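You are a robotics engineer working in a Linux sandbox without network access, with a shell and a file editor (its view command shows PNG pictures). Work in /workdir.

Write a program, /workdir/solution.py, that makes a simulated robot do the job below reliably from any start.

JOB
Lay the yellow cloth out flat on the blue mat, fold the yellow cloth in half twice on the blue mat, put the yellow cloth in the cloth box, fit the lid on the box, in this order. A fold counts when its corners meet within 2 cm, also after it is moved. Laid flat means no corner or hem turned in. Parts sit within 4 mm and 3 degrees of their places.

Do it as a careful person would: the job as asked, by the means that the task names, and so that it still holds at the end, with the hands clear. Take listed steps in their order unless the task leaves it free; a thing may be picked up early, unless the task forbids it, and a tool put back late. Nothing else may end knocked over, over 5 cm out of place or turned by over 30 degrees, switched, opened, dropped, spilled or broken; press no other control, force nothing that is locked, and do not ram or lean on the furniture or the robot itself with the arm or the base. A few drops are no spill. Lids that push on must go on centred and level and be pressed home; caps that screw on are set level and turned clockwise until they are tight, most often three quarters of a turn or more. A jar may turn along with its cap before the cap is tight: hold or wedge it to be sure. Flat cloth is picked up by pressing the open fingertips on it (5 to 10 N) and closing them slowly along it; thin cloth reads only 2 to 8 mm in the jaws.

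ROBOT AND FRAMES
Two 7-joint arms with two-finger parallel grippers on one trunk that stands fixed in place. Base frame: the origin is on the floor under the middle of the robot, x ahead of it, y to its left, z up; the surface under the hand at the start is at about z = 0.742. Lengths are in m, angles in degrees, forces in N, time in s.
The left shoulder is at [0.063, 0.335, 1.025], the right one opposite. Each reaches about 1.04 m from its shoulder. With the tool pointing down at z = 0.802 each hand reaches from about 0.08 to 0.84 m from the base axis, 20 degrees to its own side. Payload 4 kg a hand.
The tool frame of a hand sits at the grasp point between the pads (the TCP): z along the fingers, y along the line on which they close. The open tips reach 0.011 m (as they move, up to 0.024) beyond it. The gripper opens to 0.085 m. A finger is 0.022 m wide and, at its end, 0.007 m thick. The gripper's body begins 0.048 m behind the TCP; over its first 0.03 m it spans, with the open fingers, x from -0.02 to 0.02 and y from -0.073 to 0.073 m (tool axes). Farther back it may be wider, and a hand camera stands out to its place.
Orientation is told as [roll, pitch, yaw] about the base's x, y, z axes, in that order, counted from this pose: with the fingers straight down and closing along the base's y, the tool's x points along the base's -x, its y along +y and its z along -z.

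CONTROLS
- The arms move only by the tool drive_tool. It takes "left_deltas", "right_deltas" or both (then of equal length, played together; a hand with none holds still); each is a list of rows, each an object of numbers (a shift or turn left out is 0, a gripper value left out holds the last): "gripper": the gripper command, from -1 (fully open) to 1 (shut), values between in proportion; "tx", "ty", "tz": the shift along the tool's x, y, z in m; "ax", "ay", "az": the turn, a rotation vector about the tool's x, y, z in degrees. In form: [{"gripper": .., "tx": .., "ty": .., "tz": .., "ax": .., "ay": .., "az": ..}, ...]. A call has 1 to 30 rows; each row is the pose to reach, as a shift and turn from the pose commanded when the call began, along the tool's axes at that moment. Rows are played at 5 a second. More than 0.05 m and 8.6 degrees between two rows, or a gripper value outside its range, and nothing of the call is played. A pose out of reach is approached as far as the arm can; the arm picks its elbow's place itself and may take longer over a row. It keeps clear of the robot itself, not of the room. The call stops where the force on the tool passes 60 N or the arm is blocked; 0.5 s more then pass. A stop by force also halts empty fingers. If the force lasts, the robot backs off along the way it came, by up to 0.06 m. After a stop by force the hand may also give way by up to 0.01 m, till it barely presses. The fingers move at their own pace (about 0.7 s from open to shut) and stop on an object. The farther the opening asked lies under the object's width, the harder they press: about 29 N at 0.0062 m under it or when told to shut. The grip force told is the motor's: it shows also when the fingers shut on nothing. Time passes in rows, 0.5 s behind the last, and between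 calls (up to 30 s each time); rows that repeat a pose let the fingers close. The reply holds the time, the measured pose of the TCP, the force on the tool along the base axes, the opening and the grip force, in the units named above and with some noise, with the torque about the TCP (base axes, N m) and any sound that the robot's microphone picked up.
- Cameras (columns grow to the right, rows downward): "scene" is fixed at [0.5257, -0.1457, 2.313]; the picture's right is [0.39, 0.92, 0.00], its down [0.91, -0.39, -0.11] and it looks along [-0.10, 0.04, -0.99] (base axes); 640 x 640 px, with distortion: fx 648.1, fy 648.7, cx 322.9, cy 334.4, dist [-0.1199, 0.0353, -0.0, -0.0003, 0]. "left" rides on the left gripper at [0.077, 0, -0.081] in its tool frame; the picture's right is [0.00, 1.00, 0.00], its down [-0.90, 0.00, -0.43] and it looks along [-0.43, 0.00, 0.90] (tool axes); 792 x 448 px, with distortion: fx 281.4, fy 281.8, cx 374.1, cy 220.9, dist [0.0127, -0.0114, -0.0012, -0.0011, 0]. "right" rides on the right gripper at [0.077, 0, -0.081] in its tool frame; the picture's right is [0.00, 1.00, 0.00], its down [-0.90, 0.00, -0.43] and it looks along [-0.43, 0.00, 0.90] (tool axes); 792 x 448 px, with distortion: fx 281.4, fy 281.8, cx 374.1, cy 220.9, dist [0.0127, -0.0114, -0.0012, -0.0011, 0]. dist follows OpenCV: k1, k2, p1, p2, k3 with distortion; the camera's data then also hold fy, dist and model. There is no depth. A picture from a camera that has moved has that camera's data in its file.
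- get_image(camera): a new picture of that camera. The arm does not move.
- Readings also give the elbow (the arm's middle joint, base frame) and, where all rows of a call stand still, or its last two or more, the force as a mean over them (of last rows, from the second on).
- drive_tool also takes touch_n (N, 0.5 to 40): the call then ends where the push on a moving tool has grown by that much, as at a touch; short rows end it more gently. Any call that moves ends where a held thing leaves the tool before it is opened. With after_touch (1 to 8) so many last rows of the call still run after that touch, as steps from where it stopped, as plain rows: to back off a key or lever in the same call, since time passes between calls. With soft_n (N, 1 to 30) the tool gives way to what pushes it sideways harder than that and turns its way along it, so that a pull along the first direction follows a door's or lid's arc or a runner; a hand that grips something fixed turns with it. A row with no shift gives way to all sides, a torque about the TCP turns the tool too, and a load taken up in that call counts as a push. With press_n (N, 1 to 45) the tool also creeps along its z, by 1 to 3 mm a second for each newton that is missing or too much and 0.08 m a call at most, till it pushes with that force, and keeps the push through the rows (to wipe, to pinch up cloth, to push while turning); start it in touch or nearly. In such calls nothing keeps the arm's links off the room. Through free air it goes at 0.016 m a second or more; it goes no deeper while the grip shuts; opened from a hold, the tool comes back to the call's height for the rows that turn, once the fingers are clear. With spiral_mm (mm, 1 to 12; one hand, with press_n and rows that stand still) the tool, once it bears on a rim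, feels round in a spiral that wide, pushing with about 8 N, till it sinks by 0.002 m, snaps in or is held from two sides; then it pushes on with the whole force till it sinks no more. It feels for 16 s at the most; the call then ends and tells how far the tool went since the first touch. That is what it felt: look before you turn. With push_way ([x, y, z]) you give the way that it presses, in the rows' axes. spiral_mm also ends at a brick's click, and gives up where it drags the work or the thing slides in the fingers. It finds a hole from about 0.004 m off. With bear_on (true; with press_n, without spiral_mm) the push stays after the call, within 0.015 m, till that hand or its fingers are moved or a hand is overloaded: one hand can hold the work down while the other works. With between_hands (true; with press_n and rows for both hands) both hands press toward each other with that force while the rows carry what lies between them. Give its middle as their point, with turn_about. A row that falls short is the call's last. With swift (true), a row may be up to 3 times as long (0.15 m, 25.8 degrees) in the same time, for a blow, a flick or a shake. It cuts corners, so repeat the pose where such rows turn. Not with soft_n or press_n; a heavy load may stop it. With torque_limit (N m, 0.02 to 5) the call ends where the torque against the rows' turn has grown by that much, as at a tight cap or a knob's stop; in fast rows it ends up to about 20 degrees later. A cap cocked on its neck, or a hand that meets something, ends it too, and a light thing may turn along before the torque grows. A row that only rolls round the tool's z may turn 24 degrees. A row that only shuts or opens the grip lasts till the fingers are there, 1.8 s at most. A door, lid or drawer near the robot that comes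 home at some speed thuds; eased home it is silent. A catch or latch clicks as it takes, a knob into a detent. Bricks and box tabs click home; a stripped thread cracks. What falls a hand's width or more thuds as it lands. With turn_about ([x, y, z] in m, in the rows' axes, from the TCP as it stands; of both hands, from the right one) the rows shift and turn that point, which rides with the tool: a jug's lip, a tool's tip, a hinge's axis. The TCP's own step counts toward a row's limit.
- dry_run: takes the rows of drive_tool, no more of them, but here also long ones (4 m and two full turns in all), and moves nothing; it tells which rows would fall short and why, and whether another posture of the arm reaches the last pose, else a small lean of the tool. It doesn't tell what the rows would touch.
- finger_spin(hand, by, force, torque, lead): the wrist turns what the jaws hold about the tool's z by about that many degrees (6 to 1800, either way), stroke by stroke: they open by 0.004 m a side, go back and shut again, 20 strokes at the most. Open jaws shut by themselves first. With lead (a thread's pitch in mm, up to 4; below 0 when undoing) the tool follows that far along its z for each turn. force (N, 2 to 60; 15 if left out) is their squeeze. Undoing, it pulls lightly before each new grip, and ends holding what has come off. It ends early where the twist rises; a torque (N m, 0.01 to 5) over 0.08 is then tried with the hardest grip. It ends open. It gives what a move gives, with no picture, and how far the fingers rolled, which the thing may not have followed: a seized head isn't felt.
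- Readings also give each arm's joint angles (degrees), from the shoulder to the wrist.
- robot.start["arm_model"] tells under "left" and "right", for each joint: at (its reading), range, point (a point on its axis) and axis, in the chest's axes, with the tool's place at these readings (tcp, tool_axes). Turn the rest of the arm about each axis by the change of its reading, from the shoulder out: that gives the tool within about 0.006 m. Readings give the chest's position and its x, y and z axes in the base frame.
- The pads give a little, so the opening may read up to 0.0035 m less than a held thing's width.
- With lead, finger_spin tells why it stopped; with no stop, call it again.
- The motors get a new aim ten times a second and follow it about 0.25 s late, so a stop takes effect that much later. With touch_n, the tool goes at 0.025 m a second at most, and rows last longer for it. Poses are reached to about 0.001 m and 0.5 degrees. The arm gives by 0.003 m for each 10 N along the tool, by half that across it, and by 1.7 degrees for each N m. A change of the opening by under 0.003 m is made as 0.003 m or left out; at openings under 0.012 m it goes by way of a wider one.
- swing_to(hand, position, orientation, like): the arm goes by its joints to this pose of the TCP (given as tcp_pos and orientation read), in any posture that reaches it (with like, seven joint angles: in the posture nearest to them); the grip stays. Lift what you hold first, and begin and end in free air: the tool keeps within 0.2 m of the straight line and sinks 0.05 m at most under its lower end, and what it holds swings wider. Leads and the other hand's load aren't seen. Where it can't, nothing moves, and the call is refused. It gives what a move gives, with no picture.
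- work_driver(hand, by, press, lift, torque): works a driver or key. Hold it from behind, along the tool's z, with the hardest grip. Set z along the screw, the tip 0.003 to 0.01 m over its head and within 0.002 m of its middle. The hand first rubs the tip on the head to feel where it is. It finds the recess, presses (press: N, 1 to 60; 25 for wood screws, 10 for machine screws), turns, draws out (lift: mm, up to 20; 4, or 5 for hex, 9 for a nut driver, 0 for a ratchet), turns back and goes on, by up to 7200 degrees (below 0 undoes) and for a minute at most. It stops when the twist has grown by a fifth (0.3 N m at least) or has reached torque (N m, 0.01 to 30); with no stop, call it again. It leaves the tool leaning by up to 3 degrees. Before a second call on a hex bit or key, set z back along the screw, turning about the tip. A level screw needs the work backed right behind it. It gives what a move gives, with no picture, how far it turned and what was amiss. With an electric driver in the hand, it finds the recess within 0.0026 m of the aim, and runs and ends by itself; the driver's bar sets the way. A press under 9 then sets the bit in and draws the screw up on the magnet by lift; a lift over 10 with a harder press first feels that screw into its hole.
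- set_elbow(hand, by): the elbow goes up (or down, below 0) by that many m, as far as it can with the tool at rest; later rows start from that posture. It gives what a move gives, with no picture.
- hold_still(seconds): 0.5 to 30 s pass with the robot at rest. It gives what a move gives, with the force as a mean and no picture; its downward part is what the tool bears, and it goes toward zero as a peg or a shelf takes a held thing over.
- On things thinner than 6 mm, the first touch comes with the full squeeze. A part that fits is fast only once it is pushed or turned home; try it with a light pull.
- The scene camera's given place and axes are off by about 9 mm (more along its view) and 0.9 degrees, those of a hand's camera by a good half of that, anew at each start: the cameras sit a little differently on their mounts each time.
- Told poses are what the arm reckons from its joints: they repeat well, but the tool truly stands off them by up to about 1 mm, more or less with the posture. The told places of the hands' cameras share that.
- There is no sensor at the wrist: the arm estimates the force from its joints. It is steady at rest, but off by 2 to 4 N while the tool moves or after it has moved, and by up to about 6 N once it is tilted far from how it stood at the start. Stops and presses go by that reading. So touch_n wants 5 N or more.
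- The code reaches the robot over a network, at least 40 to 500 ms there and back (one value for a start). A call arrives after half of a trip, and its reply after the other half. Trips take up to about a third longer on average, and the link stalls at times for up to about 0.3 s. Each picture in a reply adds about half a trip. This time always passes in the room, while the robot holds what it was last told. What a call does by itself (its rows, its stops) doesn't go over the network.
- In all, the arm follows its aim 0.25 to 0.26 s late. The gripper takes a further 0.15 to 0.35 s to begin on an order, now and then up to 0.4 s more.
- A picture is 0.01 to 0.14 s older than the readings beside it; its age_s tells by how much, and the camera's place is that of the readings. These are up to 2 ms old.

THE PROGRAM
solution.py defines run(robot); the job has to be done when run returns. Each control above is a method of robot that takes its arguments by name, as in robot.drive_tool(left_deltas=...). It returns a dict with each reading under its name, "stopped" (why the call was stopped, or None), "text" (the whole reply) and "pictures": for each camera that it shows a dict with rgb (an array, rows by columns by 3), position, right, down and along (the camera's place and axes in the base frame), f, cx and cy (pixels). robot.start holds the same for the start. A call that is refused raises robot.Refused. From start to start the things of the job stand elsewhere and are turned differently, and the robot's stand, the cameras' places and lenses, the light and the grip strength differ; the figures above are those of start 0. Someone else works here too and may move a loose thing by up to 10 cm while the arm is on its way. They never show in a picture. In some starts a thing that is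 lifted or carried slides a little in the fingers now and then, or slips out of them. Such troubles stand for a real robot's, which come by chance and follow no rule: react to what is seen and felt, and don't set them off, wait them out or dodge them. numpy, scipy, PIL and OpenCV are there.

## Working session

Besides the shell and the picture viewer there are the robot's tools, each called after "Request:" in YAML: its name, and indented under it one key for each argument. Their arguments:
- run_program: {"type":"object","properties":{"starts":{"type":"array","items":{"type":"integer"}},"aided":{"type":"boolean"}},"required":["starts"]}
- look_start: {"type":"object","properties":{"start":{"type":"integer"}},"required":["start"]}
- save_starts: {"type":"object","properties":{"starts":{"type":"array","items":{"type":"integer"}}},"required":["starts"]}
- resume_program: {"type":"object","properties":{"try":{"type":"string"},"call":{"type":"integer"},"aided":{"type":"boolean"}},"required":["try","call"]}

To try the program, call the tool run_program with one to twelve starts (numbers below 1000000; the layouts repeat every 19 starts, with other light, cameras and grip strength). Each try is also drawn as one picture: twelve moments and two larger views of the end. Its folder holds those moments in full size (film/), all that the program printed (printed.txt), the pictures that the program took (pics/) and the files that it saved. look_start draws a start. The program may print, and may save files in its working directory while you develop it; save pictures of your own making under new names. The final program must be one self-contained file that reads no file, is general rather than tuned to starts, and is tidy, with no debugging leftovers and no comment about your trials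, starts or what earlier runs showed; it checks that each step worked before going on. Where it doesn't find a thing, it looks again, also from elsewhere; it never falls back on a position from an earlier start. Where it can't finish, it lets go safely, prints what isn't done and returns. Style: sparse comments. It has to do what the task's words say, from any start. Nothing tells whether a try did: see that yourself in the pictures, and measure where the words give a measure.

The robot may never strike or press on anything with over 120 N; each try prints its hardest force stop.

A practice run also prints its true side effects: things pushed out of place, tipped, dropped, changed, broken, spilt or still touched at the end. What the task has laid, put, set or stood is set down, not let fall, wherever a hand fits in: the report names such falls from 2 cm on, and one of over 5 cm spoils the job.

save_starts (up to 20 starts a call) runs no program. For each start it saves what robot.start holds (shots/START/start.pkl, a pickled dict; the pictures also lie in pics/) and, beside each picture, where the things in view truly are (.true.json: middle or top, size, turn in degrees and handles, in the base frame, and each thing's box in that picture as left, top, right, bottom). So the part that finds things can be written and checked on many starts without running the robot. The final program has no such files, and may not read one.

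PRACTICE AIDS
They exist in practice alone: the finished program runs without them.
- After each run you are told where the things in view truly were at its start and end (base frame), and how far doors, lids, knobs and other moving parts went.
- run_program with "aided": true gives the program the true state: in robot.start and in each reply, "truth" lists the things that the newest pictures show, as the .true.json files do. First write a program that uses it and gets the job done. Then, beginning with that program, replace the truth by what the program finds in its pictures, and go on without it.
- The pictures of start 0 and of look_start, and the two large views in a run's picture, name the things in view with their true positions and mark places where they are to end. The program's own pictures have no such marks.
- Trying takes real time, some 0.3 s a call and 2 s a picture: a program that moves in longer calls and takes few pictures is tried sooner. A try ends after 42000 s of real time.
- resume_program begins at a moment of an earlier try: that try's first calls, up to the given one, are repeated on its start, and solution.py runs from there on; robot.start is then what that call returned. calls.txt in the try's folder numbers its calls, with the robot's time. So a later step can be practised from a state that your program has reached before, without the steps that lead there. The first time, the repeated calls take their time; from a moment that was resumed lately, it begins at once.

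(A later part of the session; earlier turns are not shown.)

View /workdir/loc/rng.png

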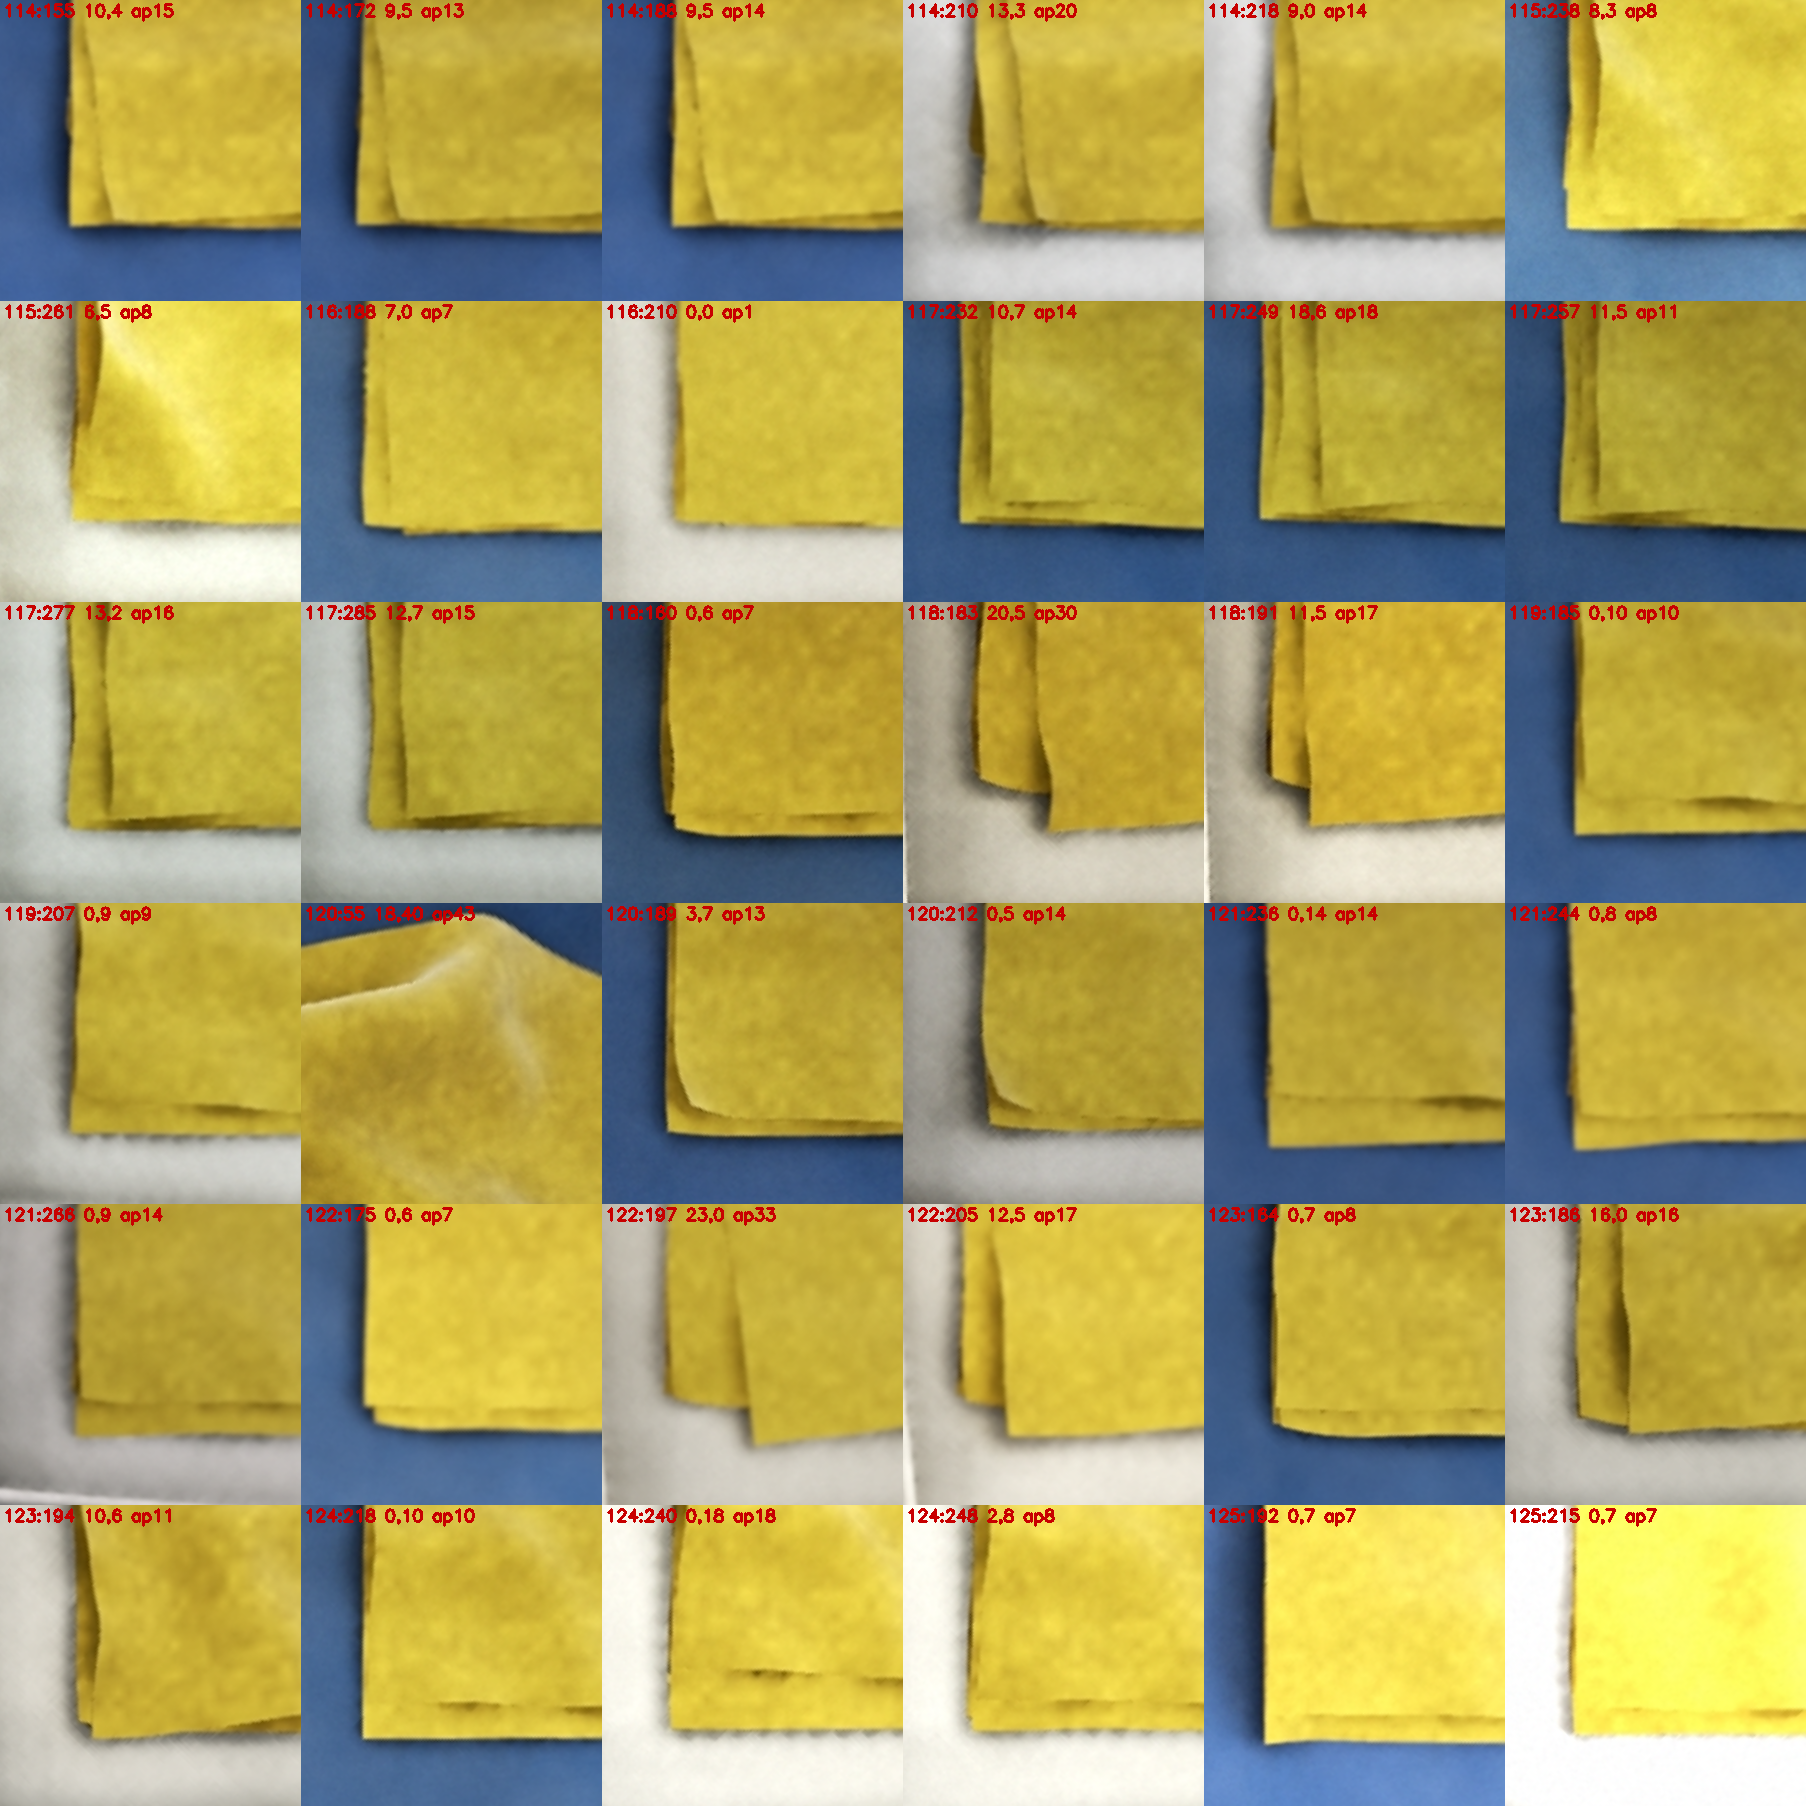

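```bash
cd /workdir && grep -l "veer" dev/x*.py runs/*/solution.py | tr '\n' ' ' | cut -c1-900; echo; for f in $(grep -l veer dev/x*.py | head -4); do echo "== $f"; cat $f | cut -c1-200 | head -50; done; ls -t dev/x*.py | head -5; cat dev/x50.py; sed -n 1,100p src/dbg.py | cut -c1-190
```

```text
runs/092_start52/solution.py runs/092_start53/solution.py runs/092_start54/solution.py runs/092_start55/solution.py runs/092_start56/solution.py runs/092_start57/solution.py runs/092_start58/solution.py runs/092_start59/solution.py runs/092_start61/solution.py runs/092_start63/solution.py runs/092_start65/solution.py runs/092_start67/solution.py runs/093_start61/solution.py runs/094_start61/solution.py runs/095_start61/solution.py runs/096_start61/solution.py runs/097_start68/solution.py runs/097_start69/solution.py runs/097_start70/solution.py runs/097_start71/solution.py runs/097_start72/solution.py runs/097_start73/solution.py runs/097_start74/solution.py runs/097_start75/solution.py runs/097_start76/solution.py runs/097_start77/solution.py runs/097_start78/solution.py runs/097_start79/solution.py runs/098_start72/solution.py runs/098_start75/solution.py runs/098_start80/solution.py r

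dev/x50.py
dev/x49.py
dev/x48.py
dev/x47.py
dev/x46.py

def run(robot):
    job = self = dbg_resume(robot); arms = job.arms; _LIMIT[0] = _N[0] + 70
    try:
        arms.at["right"][3] = -180 + wrap(arms.at["right"][3] + 180, 360); arms.at["left"][3] = wrap(arms.at["left"][3], 360)
        yaw = arms.at["right"][3] + 180; body = heading(yaw + 90); _A[0] = 0
        slab = Slab(arms.at["right"][:2] + 0.06 * body, yaw, 0.18, 0, 0)
        self.look("right"); tr(self, "first")
        keep = self.measure_box; self.measure_box = lambda: None
        self.stow(slab); snap(self, "end")
    except Exception:
        dbg(_tb.format_exc()); print(_tb.format_exc()[-60:])

import sys as _sys, contextlib as _cl, time as _time, json as _json, traceback as _tb
_log = open("log.txt", "w")
_T = {}
_N = [0]
_LIMIT = [620]
def dbg(*a):
    print(*[np.round(x, 4).tolist() if isinstance(x, (np.ndarray, float)) else x for x in a], file=_log, flush=True)
@_cl.contextmanager
def suppress(*kinds):
    try: yield
    except kinds as e: dbg("TROUBLE (suppressed)", e)
def dbg_note(reply):
    for t in reply.get("truth") or []:
        _T[t["name"] + (" top" if "top" in t and t["name"] != "blue mat" else "")] = t
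def dbg_move(arms, track, options):
    r = arms.reply
    for h in track:
        dbg(f"    #{_N[0]} t={r['clock']:.1f} {h[0]}", arms.tip(h), "err %.4f" % norm(arms.measured(h)[0] - arms.aim[h][0]), "yaw %.0f" % arms.at[h][3],
            "F", np.round(arms.force(h), 1), "w", r[h + "_grip_width"], r[h + "_grasp_force"], "q", np.round(r[h + "_joint angles"]).astype(int).tolist(), (r["stopped"] or "")[:110])
    extra = [l for l in r["text"].split("\n") if "sound" in l or "reach" in l or "heard" in l]
    if extra: dbg("    !!", extra)
def dbg_truth(frame, what="yellow cloth"):
    t = _T.get(what)
    if t is None: return None
    if what == "yellow cloth":
        k = frame.from_base(np.array(t["own_corners"]))
        dbg("  TRUE cloth", np.round(k, 3), "open", t["lies_open"], "top %.3f" % (t["top_z"] - TABLE_Z), "gaps", [int(1000 * d) for d in sorted(norm(k[i] - k[j]) for i in range(4) for j in r
    c = frame.from_base(np.array(t.get("centre", t.get("top"))))
    dbg("  TRUE", what, c, "yaw %.1f" % wrap(t["yaw"] - bearing(frame.axes[:, 0]), 90), "tilt", t.get("tilt")); return c
class DbgRobot:
    def __init__(self, robot):
        self._r, self.start, self.Refused = robot, robot.start, robot.Refused
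        dbg_note(robot.start)
    def __getattr__(self, name):
        def call(**kw):
            _N[0] += 1
            if _N[0] > _LIMIT[0]: raise RuntimeError("call limit")
            rep = getattr(self._r, name)(**kw); dbg_note(rep); return rep
        return call
def dbg_map(name, job, views, marks=(), lines=(), low=(-0.3, -0.3), high=(0.26, 0.36)):
    if name == "boxed": low, high = (-0.3, -0.68), (0.26, -0.02)
    g = Grid(low, high, 0.001); ims = []
    for v in views:
        rgb, clear = v.sample(at_height(g.xy, 0)); im = np.ascontiguousarray((rgb * np.where(clear, 1, 0.5)[..., None])[..., ::-1].astype(np.uint8))
        px = lambda p: tuple(int(round(x)) for x in ((np.asarray(p)[:2] - g.low) / g.cell)[::-1])
        for l in lines: cv2.polylines(im, [np.array([px(p) for p in l])], True, (0, 0, 255), 1)
        for i, m in enumerate(marks): cv2.circle(im, px(m), 5, (0, 0, 255) if i == 0 else (255, 0, 255), 1)
        ims.append(im)
    cv2.imwrite(f"m{_N[0]:03d}_{name}.jpg", np.hstack(ims), [1, 92])
_S = {}
def dbg_state(job):
    sl = lambda x: [x.centre.tolist(), x.yaw]
    _S[_N[0]] = dict(origin=job.frame.origin.tolist(), axes=job.frame.axes.tolist(), mounts={k: v.tolist() for k, v in job.mounts.items()},
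                     lid=sl(job.lid), box=sl(job.box), held={h: float(x) for h, x in job.held.items()})
    _json.dump(_S, open("state.json", "w"))
def dbg_resume(robot):
    """A job as it stood in an earlier try (RESUME is put in by build.py)."""
    robot = DbgRobot(robot); _N[0] = RESUME["call"]
    start = dict(robot.start)
    if "left_tcp_pos" not in start: start = dict(robot._r.hold_still(seconds=0.5)); _N[0] += 1
    start["arm_model"] = RESUME["arm_model"]; robot.start = start
    job = Job(robot)
    job.frame.origin, job.frame.axes = np.array(RESUME["origin"]), np.array(RESUME["axes"])
    for k, v in RESUME["mounts"].items(): job.mounts[k][:] = v
    job.lid = Slab(*RESUME.get("lid", [LID_PARK, 0]), LID, LID_HEIGHT, LID_HEIGHT)
    job.box = Slab(*RESUME.get("box", [[-0.046, -0.344], 0]), BOX, 0.002, BOX_HEIGHT)
    job.held = dict(RESUME.get("held", {}))
    for h in HANDS:
        job.arms.at[h][3] = 130 * SIDE[h]
        if job.arms.width(h) < 0.01: job.arms.at[h][6] = 0
    job.arms.adopt()
    return job
def dbg_shape(job, shape, name, marks=None):
    cs = shape.corners(); dbg_state(job)
    r = shape.rectangle()
    dbg(f"[{_N[0]}]", name, "cover %.3f" % shape.cover, "rect %.3fx%.3f yaw %.0f misfit %.3f" % (*r.size, r.yaw, shape.misfit(r)), "corners", [(np.round(c.xy, 3).tolist(), round(bearing(c.in
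    dbg_truth(job.frame)
    dbg_map(name, job, shape.views, marks if marks is not None else [c.xy for c in cs], [shape.outline])
def snap(job, name, hands=("right",)):
    for h in hands:
        v = job.look(h); cv2.imwrite(f"r{_N[0]:03d}_{name}_{h[0]}.jpg", v.rgb[..., ::-1].astype(np.uint8), [1, 92])
    dbg_state(job); t = _T.get("yellow cloth")
    if t is None: return
    k = job.frame.from_base(np.array(t["own_corners"])) @ turn_z(_A[0])
    dbg("--", _N[0], name, " ".join("(%d %d %d)" % tuple(np.round(p * 1000)) for p in k), "top %d" % (1000 * (t["top_z"] - TABLE_Z)), "gaps", [int(1000 * d) for d in sorted(norm(k[i] - k[j])
_A = [23]
def tr(job, name):
    dbg_state(job); t = _T.get("yellow cloth")
    if t is None: return
    k = job.frame.from_base(np.array(t["own_corners"])) @ turn_z(_A[0])
    dbg("--", _N[0], name, " ".join("(%d %d %d)" % tuple(np.round(p * 1000)) for p in k), "top %d" % (1000 * (t["top_z"] - TABLE_Z)), "gaps", [int(1000 * d) for d in sorted(norm(k[i] - k[j])
```

```bash
cd /workdir && for r in $(seq -w 065 092); do d=$(ls -d runs/${r}_* | head -1); echo "$r $(grep -h 'SECOND_LAY' $d/solution.py | grep -v '^SECOND' | sed 's/.*SECOND_LAY//' | tr '\n' ' ' | cut -c1-60) $(python3 dev/f2t.py $r 2>/dev/null | sed 's/.*hang xz/hang/' | head -14)"; done; sed -n 186,207p runs/105_start122/calls.txt | awk '{printf "%s:%s:%s ",$1,$2,substr($4,1,3)}'
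```

```text
065 )  
066 ) )  
067 ) )  
068 ) )  
069 ) )  
070 )  
071 )  
072 )  
073 )  
074 )  
075 ) )  
076 )  
077 ) )  
078 )  
079 )  
080 )  
081 )  
082 )  
083 , self.lean)  hang (  9   2)( 19  13)( 15   4) down (  8 -10)( 21 -17)( 11  -4) G27 G27
hang (  7   9)(  0   2)(  8   8) down ( 11 -13)(  7 -12)(  6  -2) G17 G17
hang ( 12  -1)( -4  -3)( 11   1) down (  7  -4)(  1   0)( 10   1) G10 G10
hang ( 10   3)(  7   2)( 15  10) down ( 12  -7)( 14   2)( 16  -9) G18 G19
hang (  1   0)( -5   1)(  4   0) down (  3  -3)( -3   2)(  2   4) G8 G9
hang ( -3  11)(-13   0)(  6  -1) down (  3 -14)( -5  -9)(  5   1) G15
hang (  5   1)(  1   0)(  1   2) down ( 10  -4)(  7  -1)(  2   0) G10 G10
hang ( 40  -7)(  5  -1)(  7  21) down ( 37   5)( 13  -1)(  4 -18) G40 G42
hang ( 18   2)(  4  -2)( 19   6) down ( 18  -7)( 12  -1)( 19  -5) G19
hang ( 14  11)(  5  -1)( 14   2) down ( 17 -26)(  7 -12)( 10   0) G31 G30
hang ( 15   2)(  6   2)( 16   4) down ( 15  -7)( 11  -1)( 11  -2) G16 G15
hang ( 24  -4)( 17  -5)( 10   3) down ( 24   0)( 18   2)( 11  -1) G24
hang (  3   5)( 15  15)(  4   3) down (  1  -9)( 18 -18)(  5  -1) G25 G24
hang (  8   0)( -5  -2)(  1   1) down (  5  -4)(  1   1)(  3   2) G7 G8
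084 , self.lean)  
085 , 40)  
086 , 40)  
087 , 40)  
088 , 40)  
089 , 40)  hang ( 13  -1)(  8  -3)(  7   3) down ( 18  -6)( 16   1)(  7  -4) G19 G19 G25
hang ( 17   5)( -7   0)( 13  -1) down ( 20  -7)( -3  -5)( 11   2) G23 G23 G22
hang ( 11  -2)( -3  -4)( 11  -1) down ( 13  -1)(  4   3)( 10   3) G14 G15 G19 G19
hang ( -6   5)(  2   3)( -1  26) down (  1  -6)( 21  -4)(  4 -21) G24 G22
hang (  1  20)( -8   3)( 17  -3) down ( 10 -36)(  1  -2)( 19   7) G44 G43
hang (  5   1)( -6  -2)(-11  -5) down (  3  -1)(  1   1)(-11   3) G14 G14 G12
hang ( 16   5)(  1  -1)(  9   2) down ( 29 -21)( 11  -1)(  7   1) G35 G34 G13
hang ( 37 -35)( 25 -38)(  5  -2) down ( 31  22)( 28  33)(  2   5) G43
hang ( 17   0)(  9  -1)( 14   9) down ( 18  -5)( 12   1)( 12  -5) G18 G17 G23 G23
hang ( 17   2)(  3  -2)( 12  14) down ( 17  -8)(  9   1)(  9  -8) G18 G19 G11
hang (  7   2)( -7   1)(  4   1) down (  8  -7)(  2  -3)(  4   1) G10 G10 G6
hang (  9   3)(  0   1)(  9  -1) down ( 17  -4)(  7  -2)(  8   3) G17 G18 G28
hang (  9   3)( -5   2)( -1   4) down (  9  -6)(  2  -2)(  0  -2) G11 G12 G63 G63
hang ( 10   6)( -3   1)( 10   3) down ( 15  -6)(  4  -4)(  7  -2) G16
090 , 40)  
091 , 40)  
092 , 40, -12)  hang ( 22   4)( -1  -1)( 14   7) down ( 19 -14)(  7   0)( 13  -9) G23 G22 G32
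hang ( 12   0)(  2  -3)( 15   4) down ( -1 -16)( 10   0)( 16  -7) G20 G20 G18 G13
hang ( 17   1)(  7  -3)( 18   3) down ( 14 -12)( 11  -1)( 18  -4) G18 G18 G19 G24 G17
hang ( 16   3)( -1   0)(  5   2) down (  2 -14)(  2  -3)(  4  -1) G14 G12 G6
hang ( 17   1)( 10   1)( 23   7) down (  0 -16)(  8   0)( 20  -8) G26 G27 G22 G22
hang (  8  14)( -6   0)(  8   4) down ( -2 -36)( -3  -1)(  5  -1) G36 G34 G22
hang ( 10  -3)( -1  -5)(  9  -2) down ( -2 -12)(  4   2)(  9   1) G17 G15 G24 G17
hang ( 15   3)(  4   0)(  9   0) down ( -1 -13)(  2   1)( 10  -1) G16 G17
hang (  2   5)( -3  -1)(  3   4) down ( -3 -16)(  2  -2)(  1  -3) G17 G16 G37
hang (  4   7)( -6   3)(  2   4) down ( -1 -17)(  2  -6)(  6  -3) G17 G15 G6
hang (  8  -1)( -8  -1)(  2   2) down (  4 -11)( -5  -3)(  4  -3) G12 G13 G37
hang ( 15   1)( -1  -1)( 15   3) down (  0  -9)( -3   1)( 15  -5) G19 G18 G13 G30 G21
186:354.0:dri 187:359.8:dri 188:360.6:dri 189:362.1:dri 190:364.3:dri 191:365.5:dri 192:371.1:dri 193:371.2:get 194:371.5:get 195:372.6:dri 196:374.8:dri 197:374.9:get 198:379.6:dri 199:380.9:dri 200:382.3:dri 201:384.8:dri 202:386.5:dri 203:387.5:dri 204:392.0:dri 205:392.1:get 206:394.3:dri 207:396.9:dri 
```

```bash
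cd /workdir; ls; ls src; wc -l src/*; cmp solution.py dev/solution_C.py && echo same
```

```text
build.py
dev
loc
log.txt
pics
runs
shots
solution.py
src
start0
a_base.py
b_shape.py
c_job.py
d_cloth.py
dbg.py
e_spread.py
f_fold.py
g_lid.py
z_run.py
  542 src/a_base.py
  148 src/b_shape.py
  125 src/c_job.py
  198 src/d_cloth.py
   92 src/dbg.py
  160 src/e_spread.py
  201 src/f_fold.py
  153 src/g_lid.py
   48 src/z_run.py
 1667 total
same
```

```bash
cd /workdir; cat dev/ed.py; cat src/f_*.py
```

```text
def sub(path, old, new):
    s = open(path).read(); assert s.count(old) == 1, (path, old[:50], s.count(old)); open(path, 'w').write(s.replace(old, new))
def cut(path, a, b, new):
    s = open(path).read(); i = s.index(a); j = s.index(b, i) if b else len(s); open(path, 'w').write(s[:i] + new + s[j:])
A, B, C, D, E, F, G, Z = ('/workdir/src/' + n + '.py' for n in 'a_base b_shape c_job d_cloth e_spread f_fold g_lid z_run'.split())

    # ------------------------------------------------------------ folding

    def edge_under(self, hand, xy, out, length=CLOTH):
        """The middle of a straight edge, as it is seen from close by."""
        shape, axes = Shape([self.look(hand)]), np.array([out, across(out)])
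        local = (shape.outline - xy) @ axes.T
        beside = local[abs(local[:, 0] + 0.035) < 0.025, 1]
        parts = [local[(abs(local) < [0.025, 0.04]).all(1), 0]] + [beside[abs(beside - end) < 0.025] for end in (length / 2, -length / 2)]
        dbg_map("edge", self, shape.views, [xy], [shape.outline]); dbg("edge", hand, [round(float(np.median(p)), 4) if len(p) else None for p in parts])  #DBG
        if min(map(len, parts)) < 6:
            raise Trouble("the cloth is no longer where it was seen")
        hem, one_end, other_end = map(np.median, parts)
        return xy + np.array([hem + shape.grid.cell / 2, (one_end + other_end) / 2]) @ axes

    def pinch_ridge(self):
        """Pinch up a ridge from one hand to the other."""
        empty, at = HANDS, self.arms.at
        inward = {h: unit(at[OTHER[h]][:2] - at[h][:2]) for h in HANDS}
        for press in (0.0022, 0.0026, 0.003):
            empty = self.pinch_here(empty, press, inward=inward)
            if not empty:
                snap(self, "pinch")  #DBG
                return
            self.move(**{h: [spot(z=0.035), spot(grip=PINCH)] for h in empty})
        raise Trouble("the cloth could not be pinched")

    def fold(self, centre, way, path, lean=0, veer=0):
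        """Lift the ridge till both halves hang from it, and lay them down together along way.

        On the way down the right hand leans ahead and the ridge veers, by so many degrees."""
        start, (end, low) = dict(self.arms.at), path[-1]
        span = start["left"][:2] - start["right"][:2]

        def at(ahead, z, grip=0):
            turn = wrap(bearing(across(way)) - bearing(span), 360) + np.interp(ahead, (path[1][0], end), (0, veer))
            axes = turn_z(turn)[:2, :2]
            leans = {"left": 0, "right": lean * way * np.interp(ahead - end, (-0.2, -0.035, 0.008, 0.027), (0, 1, 1, 0))}
            return {h: spot(centre + ahead * way + SIDE[h] * axes @ span / 2, z, s[3] + turn, grip, axes @ s[4:6] + leans[h])
                    for h, s in start.items()}

        self.move_pair([{h: spot(z=z) for h in HANDS} for z in (0.14, 0.15, 0.16, 0.17, 0.185, 0.185)], 0.015)
        tr(self, "up")  #DBG
        self.move_pair([at(path[0][0], 0.19)] * 5, 0.02)
        tr(self, "hang")  #DBG
        self.move_pair([at(*point) for point in path], 0.015)
        tr(self, "down")  #DBG
        self.held = {}
        self.move_pair([at(end + 0.012, low + lean / 8000, 0.03), at(end + 0.027, low, 0.06),
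                        at(end + 0.05, low, 0.06), at(end + 0.05, 0.07, 0.06)], 0.01)

    def fold_once(self, slab):
        """Halve the cloth and leave it askew, so that the arms pass each other at the second fold."""
        outs = {h: heading(slab.yaw + 90 * SIDE[h]) for h in HANDS}
        edges = {h: slab.centre + out * slab.size[1] / 2 for h, out in outs.items()}
        self.travel({h: spot(edges[h] - FROM_HEM * outs[h], 0.09, slab.yaw + 90 * SIDE[h], PINCH, (0, 0)) for h in HANDS})
        self.move(**{h: spot(self.edge_under(h, edges[h], outs[h]) - FROM_HEM * outs[h], 0.04) for h in HANDS})
        self.pinch_ridge()
        centre = np.array([max(-0.04, self.frame.from_base([0.43, 0, 0])[0]), self.middle + 0.01])
        askew = np.clip(self.bearing_from_shoulder("left", centre + [0.02, 0.14]) + 40, 10, 35)
        _A[0] = askew  #DBG
        self.fold(centre, heading(askew), FIRST_LAY)

    @staticmethod
    def strips(view, xy, inward):
        """The open edge near xy, and how wide a strip of the lower layer shows in its right, middle and left part."""
        edges, depths, shadow = hem_shadows(view, xy - 0.15 * across(inward), xy + 0.15 * across(inward), inward, 0.001)
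        if abs(np.median(edges) - 0.01) > 0.02 or abs(np.median(edges[:5] - edges[-5:])) > 0.018:
            raise Trouble("the cloth is no longer where it was seen")
        shadow = shadow * (depths < 0.0225)
        strips = depths[np.arange(len(depths)), shadow.argmax(1)] * (shadow.max(1) > 0.04)
        dbg("STRIP", np.round(edges[::14] * 1000).astype(int), np.round(np.median(strips.reshape(3, -1), 1) * 1000, 1), "".join("%x" % min(15, round(s * 1000)) if s else "." for s in strips))  #DBG
        return xy + np.median(edges) * inward, np.median(strips.reshape(3, -1), 1)

    def draw_back(self, hem, out, aside, strokes):
        """Hands pin the crease with one finger and draw the upper layer toward it with the other.

        Between fingers so close together the lower layer does not buckle along."""
        places = {h: spot(hem + 0.1435 * out + aside * SIDE[h] * across(out), 0.05, bearing(out) + 90 * SIDE[h], 0.034, (0, 0))
                  for h in strokes}
        if "right" in places and not self.arms.takes("right", places["right"][:2] + 0.004 * out, 0, np.zeros(2)):
            for h in ("right", "left"):
                self.draw_back(hem, out, aside * SIDE[h], {"left": strokes[h]})
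            return
        self.travel({"right": spot(hem - 0.02 * out + min(aside, 0) * across(out)), **places}, 0.05)
        self.touch(strokes)
        dbg("STROKES", {h[0]: round(float(s) * 1000, 1) for h, s in strokes.items()})  #DBG
        self.slide_fingers({h: 0.034 - (max(s + 0.0007, 0.0036) if s > 0.0008 else 0) for h, s in strokes.items()}, 0.002, out)

    def bare_strip(self, hem, out):
        """Draw the upper layer back till a strip of the lower one shows, widest in the middle. Returns the open edge and that width."""
        for _ in range(9):
            self.travel({"right": spot(hem + 0.02 * out, 0.05, bearing(out), PINCH, -14 * out), "left": spot()}, 0.05)
            view = self.look("right")
            hem, (right, middle, left) = self.strips(view, hem, out)
            tr(self, "drag")  #DBG
            if max(left, right) < STRIP + 0.003 and (min(left, right) == 0 or abs(left - right) > 0.004):
                wanted = max(0.0045, left, right)
                self.draw_back(hem, out, 0.118, {h: wanted - (s or min(middle - 0.004, 0)) for h, s in zip(HANDS, (left, right))})
            elif middle < STRIP - 0.0017:
                self.draw_back(hem, out, 0, {"left": STRIP - middle})
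            elif hem_length(view, hem, out) < CLOTH - 0.0105:
                raise Misfolded("a corner is tucked under")
            else:
                dbg("HEMLEN %.0f" % (1000 * hem_length(view, hem, out)))  #DBG
                return hem, middle
        raise Misfolded("the lower layer does not show")

    def fold_again(self, slab):
        """Fold across the first crease. At the open edge a strip of the lower layer is bared and pinched; the upper layer rides on it."""
        out = heading(slab.yaw)
        _A[0] = slab.yaw  #DBG
        hem, strip = self.bare_strip(slab.centre - out * slab.size[0] / 2, out)
        crease, depth = hem + CLOTH / 2 * out, min(strip - 0.0017, 0.006)
        self.travel({"left": spot(crease - FROM_HEM * out, 0.08, slab.yaw + 180, PINCH, 4 * out)}, 0.05)
        hem, crease = self.edge_under("right", hem, -out), self.edge_under("left", crease, out)
        self.move(0.025, left=spot(crease - FROM_HEM * out, 0.025), right=spot(hem + (depth - FINGER / 2) * out, 0.016, tilt=2 * out))
        self.pinch_ridge()
        self.fold((hem + crease) / 2 - 0.01 * (out + across(out)), -across(out), SECOND_LAY, 40, -6)

    def stagger(self, slab):
        """How far the top layer lies short at the left and the near side of the folded cloth, and how far its corners are apart."""
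        corner = Corner(slab.corners()[1], heading(slab.yaw - 45), 1.0)
        self.park("left")
        self.travel({"right": spot(corner.xy + 0.035 * corner.inward, 0.075, slab.yaw - 45, OPEN, (0, 0))})
        view, steps, notches = self.look("right"), [], []
        tip, aside = (Shape([view], 0.005).square_corner(corner) or corner).xy, 0.003 * across(corner.inward)
        for along, inward in permutations([heading(slab.yaw), heading(slab.yaw - 90)]):
            edges, depths, shadow = hem_shadows(view, tip, tip + 0.11 * along, inward, 0.005)
            hems = (depths * (shadow > 0.035) * (depths < 0.045)).max(1)[1:]
            steps.append(np.clip(hems[:3].max(), *np.sort(hems)[-3] + [0, 0.005]))
            notches.append(edges[0] - edges[1:5].min())
        edges, depths, shadow = hem_shadows(view, tip - aside, tip + aside, corner.inward, 0.005)
        top_tip = ((depths + edges) * (shadow > 0.035) * (depths < 0.04)).max()
        tr(self, "top"); dbg("STAGGER", np.round(np.array(steps) * 1000), np.round(np.array(notches) * 1000), round(top_tip * 1000))  #DBG
        return np.array(steps), max(top_tip, norm(np.maximum(steps, notches)))

    def even_up(self, slab, side, step):
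        """Pin the lower layers where they show at this side, and draw the top layer toward the pinning finger."""
        out, width = heading(slab.yaw + 90 + 90 * side), max(0.03, step + 0.01)
        xy = slab.corners()[1] + 0.04 * heading(slab.yaw - 90 * side) - (0.007 + width / 2) * out
        self.travel({"right": spot(xy, 0.07, slab.yaw - 180 + 90 * side, width, 3 * out)}, 0.07)
        self.touch(["right"])
        self.slide_fingers({"right": width - (step - 0.005)}, 0.002, out)
        self.move(0.02, right=spot(z=0.06))

    def layers_meet(self, slab):
        """Whether the corners of the folded cloth meet, once a top layer that lies short is drawn up to the others."""
        for strokes_left in (3, 2, 1, 0):
            with suppress(Trouble):
                steps, apart = self.stagger(slab)
                meet, off_wall = apart < 0.018, abs(self.box.distance(slab.corners()[1])) > 0.018
                if not (strokes_left and off_wall and (0.0125 if meet else 0.008) < steps.max() < 0.035):
                    return meet
                self.even_up(slab, steps.argmax(), steps.max())
        return False

    def gather(self, slab):
        """Stand the second crease up between the fingers. Returns whether its inner layers are caught too."""
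        body = heading(slab.yaw + 90)
        edge = slab.centre - body * slab.size[1] / 2
        self.travel({"right": spot(edge + 0.03 * body, 0.09, slab.yaw - 180, PINCH, (0, 0))})
        seen = Shape([self.look("right")]).hem_near(edge)
        if norm(seen.xy - edge) > 0.012:
            raise Trouble("the cloth is no longer where it was seen")
        xy = seen.xy + 0.0087 * body
        self.move(0.03, right=spot(xy - 0.01 * body, 0.03, grip=0.0385, tilt=-3.3 * body))
        self.move(0.004, right=[spot(z=0.001), spot(), spot(xy), spot()])
        if self.pinch_here(["right"], 0.003, body):
            raise Trouble("the cloth could not be pinched")
        snap(self, "gather"); dbg("edge moved", (seen.xy - edge) @ body)  #DBG
        return self.arms.width("right") > 0.0022

    def stow(self, slab):
        """Draw the cloth by its second crease over the rim, so that its layers never hang apart."""
        self.measure_box()
        if not self.gather(slab):
            self.release(0.03)
            if not self.layers_meet(slab):
                raise Misfolded("the layers have come apart")
            self.gather(slab)
        box, body = self.box, heading(self.box.yaw + 90)
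        for path in (((0.19, 0.035),), OVER_THE_RIM):
            self.move(0.015, right=[spot(z=0.035)] + [spot(box.centre + way * body, z, box.yaw - 180, None, (0, 0)) for way, z in path])
            self.check_holds()
            tr(self, "drawn")  #DBG
        self.release(0.03)
        tr(self, "released")  #DBG
        _A[0] = 0  #DBG

    def cloth_in_box(self):
        """Whether the cloth lies in the box, still folded."""
        self.measure_box()
        try:
            shape = Shape([self.look("right")], 0.007)
        except Trouble:
            return False
        dbg_shape(self, shape, "boxed")  #DBG
        slab = shape.rectangle()
        return (self.box.distance(shape.outline).max() < 0 and abs(slab.size - CLOTH / 2).max() < 0.018
                and shape.misfit(slab) < 0.027 and not shape.hooded() and self.layers_meet(slab))
```

```bash
cd /workdir; nproc; for d in runs/105_*; do echo $d $(tail -n 1 $d/calls.txt | cut -c1-60) "| done" $(stat -c %y $d/calls.txt | cut -c12-19) "| first" $(ls -tr $d/pics | head -1 | xargs -I{} stat -c %y $d/pics/{} | cut -c12-19); done; cat dev/stag.py; grep -n "def slide_fingers" -A22 src/*.py; grep -n "def touch" -A22 src/*.py; cat src/z_run.py
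```

```text
2
runs/105_start114 268 556.9 s drive_tool | done 00:00:00 | first 00:00:00
runs/105_start115 311 590.3 s drive_tool | done 00:00:00 | first 00:00:00
runs/105_start116 260 492.2 s drive_tool | done 00:00:00 | first 00:00:00
runs/105_start117 335 774.3 s drive_tool | done 00:00:00 | first 00:00:00
runs/105_start118 241 454.4 s drive_tool | done 00:00:00 | first 00:00:00
runs/105_start119 257 502.0 s drive_tool | done 00:00:00 | first 00:00:00
runs/105_start120 262 507.0 s drive_tool | done 00:00:00 | first 00:00:00
runs/105_start121 361 781.5 s drive_tool | done 00:00:00 | first 00:00:00
runs/105_start122 255 472.0 s drive_tool | done 00:00:00 | first 00:00:00
runs/105_start123 253 438.8 s drive_tool | done 00:00:00 | first 00:00:00
runs/105_start124 298 575.3 s drive_tool | done 00:00:00 | first 00:00:00
runs/105_start125 265 573.6 s drive_tool | done 00:00:00 | first 00:00:00
# all close looks at the folded corner in unaided runs
import sys; sys.path.insert(0,'/workdir/dev')
from restate import *
tiles=[]
for run in sys.argv[1:]:
    ks=[int(x.split()[0]) for x in open(f'/workdir/runs/{run}/calls.txt') if 'get_image' in x]
    P=pics(run); ks=dict(zip(P,ks[-len(P):]))
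    fr,s=state(run)
    for n in P:
        if 'right' not in n: continue
        p=json.load(open(f'/workdir/runs/{run}/pics/{n}.json'))
        pos=fr.from_base(p['position'])
        if abs(pos[2]-(0.075+0.025+0.081))>0.004: continue
        v=view(run,n); r=np.array(p['right'])@fr.axes; yaw=bearing(r)-90+45
        tipxy=pos[:2]+0.077*heading(yaw-45); cxy=tipxy-0.035*heading(yaw-45)
        slab=Slab((0,0),yaw,0.18,0,0); slab.centre=cxy-slab.corners()[1]
        class J(Job):
            def __init__(s): pass
            def park(s,h): pass
            def travel(s,*a): pass
            def look(s,h): return v
        try: st,ap=J().stagger(slab)
        except Exception as e: print(run,n,e); continue
        g=np.mgrid[-0.02:0.07:0.0003,-0.02:0.07:0.0003].T
        im=v.sample(at_height(cxy+g@np.array([heading(yaw-90),heading(yaw)]),0.005))[0][::-1,:,::-1].astype(np.uint8).copy()
        t=f"{run.split('start')[1]}:{ks[n]} {st[0]*1000:.0f},{st[1]*1000:.0f} ap{ap*1000:.0f}"
        cv2.putText(im,t,(3,16),0,.55,(0,0,200),2); tiles.append(im); print(t)
n=6
while len(tiles)%n: tiles.append(tiles[0]*0)
cv2.imwrite('/workdir/loc/rng.png',np.vstack([np.hstack(tiles[i:i+n]) for i in range(0,len(tiles),n)]))
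src/d_cloth.py:75:    def slide_fingers(self, widths, press, still=0, inward=None):
src/d_cloth.py-76-        """Open or shut the fingers slowly while their tips press on the cloth.
src/d_cloth.py-77-
src/d_cloth.py-78-        still: the way to a finger that stays in place.
src/d_cloth.py-79-        inward: by hand, the way in which the eased tips move further over the pleat before they shut."""
src/d_cloth.py-80-        paths = {}
src/d_cloth.py-81-        for h, width in widths.items():
src/d_cloth.py-82-            at = self.arms.at[h]
src/d_cloth.py-83-            first, last = max(at[6], 0.015), max(width, 0.015)
src/d_cloth.py-84-            steps = [0] * int(at[6] == 0) + list(np.linspace(first, last, 1 + round(abs(last - first) / 0.005)))
src/d_cloth.py-85-            path = [spot(at[:2] + still * (at[6] - w) / 2, grip=w,
src/d_cloth.py-86-                         z=at[2] - press + finger_shortfall(at[6]) - finger_shortfall(w) + 0.0003 * (k % 2)) for k, w in enumerate(steps)]
src/d_cloth.py-87-            if inward:
src/d_cloth.py-88-                path += [spot(z=path[-1][2] + RELIEF), spot(at[:2] + 0.003 * inward[h])]
src/d_cloth.py-89-            paths[h] = path + [spot(), spot(grip=width)]
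src/d_cloth.py-90-        self.move(**paths)
src/d_cloth.py-91-
src/d_cloth.py-92-    def pinch_here(self, hands, press, still=0, inward=None):
src/d_cloth.py-93-        """Press the open fingertips on the cloth, shut them and lift a little. Returns the hands that got nothing."""
src/d_cloth.py-94-        arms = self.arms
src/d_cloth.py-95-        self.touch(hands)
src/d_cloth.py-96-        self.held.update({h: arms.at[h][3] for h in hands})
src/d_cloth.py-97-        with suppress(Slipped):
src/d_cloth.py:69:    def touch(self, hands):
src/d_cloth.py-70-        self.move(0.02, **{h: spot(z=min(0.014, self.arms.at[h][2])) for h in hands})
src/d_cloth.py-71-        for hand in hands:
src/d_cloth.py-72-            if not self.arms.move({hand: spot(z=-0.018)}, 0.004, touch_n=6):
src/d_cloth.py-73-                raise Trouble("the fingers did not meet the mat")
src/d_cloth.py-74-
src/d_cloth.py-75-    def slide_fingers(self, widths, press, still=0, inward=None):
src/d_cloth.py-76-        """Open or shut the fingers slowly while their tips press on the cloth.
src/d_cloth.py-77-
src/d_cloth.py-78-        still: the way to a finger that stays in place.
src/d_cloth.py-79-        inward: by hand, the way in which the eased tips move further over the pleat before they shut."""
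src/d_cloth.py-80-        paths = {}
src/d_cloth.py-81-        for h, width in widths.items():
src/d_cloth.py-82-            at = self.arms.at[h]
src/d_cloth.py-83-            first, last = max(at[6], 0.015), max(width, 0.015)
src/d_cloth.py-84-            steps = [0] * int(at[6] == 0) + list(np.linspace(first, last, 1 + round(abs(last - first) / 0.005)))
src/d_cloth.py-85-            path = [spot(at[:2] + still * (at[6] - w) / 2, grip=w,
src/d_cloth.py-86-                         z=at[2] - press + finger_shortfall(at[6]) - finger_shortfall(w) + 0.0003 * (k % 2)) for k, w in enumerate(steps)]
src/d_cloth.py-87-            if inward:
src/d_cloth.py-88-                path += [spot(z=path[-1][2] + RELIEF), spot(at[:2] + 0.003 * inward[h])]
src/d_cloth.py-89-            paths[h] = path + [spot(), spot(grip=width)]
src/d_cloth.py-90-        self.move(**paths)
src/d_cloth.py-91-

    # ------------------------------------------------------------ all steps in order

    def pack_cloth(self):
        """Go on from whatever state the cloth is seen in, till it lies folded in the box."""
        expected = ()
        for _ in range(24):
            shape = self.survey()
            folds = next(filter(shape.folded, expected), 0)
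            if not shape.folded(folds) or folds == 2 and not self.layers_meet(shape.rectangle()):
                self.done = folds = 0
                shape = self.spread(shape)
            self.done, expected = folds + 1, (folds + 1,) if folds < 2 else ()
            dbg("STEP", STEPS[self.done])  #DBG
            try:
                (self.fold_once, self.fold_again, self.stow)[folds](shape.rectangle())
            except Misfolded:
                dbg("TROUBLE", _sys.exc_info()[1])  #DBG
                expected = ()
            except Trouble:
                dbg("TROUBLE", _sys.exc_info()[1])  #DBG
                expected += (folds,)
                self.let_go()
            if folds == 2 and self.cloth_in_box():
                self.done = 4
                return
        raise Trouble("the cloth does not stay folded")

    def work(self):
        self.get_ready()
        self.carry_lid(LID_PARK)
        self.pack_cloth()
        self.fit_lid()
        self.done = 5


def run(robot):
    robot = DbgRobot(robot)  #DBG
    job = Job(robot)
    try:
        job.work()
    except (Trouble, robot.Refused) as trouble:
        print(f"Not done: {', '.join(STEPS[job.done:])} ({trouble}).")
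    except Exception:  #DBG
        dbg(_tb.format_exc()); print(_tb.format_exc()[-60:]); return  #DBG
    job.let_go()
    job.stand_clear()
    job.look("right"); dbg("END", job.done); dbg_truth(job.frame, "box lid"); dbg_truth(job.frame, "cloth box")  #DBG
```

```bash
cd /workdir; timeout 60 python3 dev/stag.py 105_start118 105_start122 105_start123 103_start102 2>&1 | tail -30
```

```text
118:160 0,6 ap7
118:183 20,5 ap30
118:191 11,5 ap17
105_start118 257_right the cloth is not in sight
122:175 0,6 ap7
122:197 23,0 ap33
122:205 12,5 ap17
105_start122 274_right the cloth is not in sight
123:164 0,7 ap8
123:186 16,0 ap16
123:194 10,6 ap11
105_start123 271_right the cloth is not in sight
102:162 0,7 ap7
102:186 13,0 ap16
102:194 8,0 ap18
103_start102 261_right the cloth is not in sight
```

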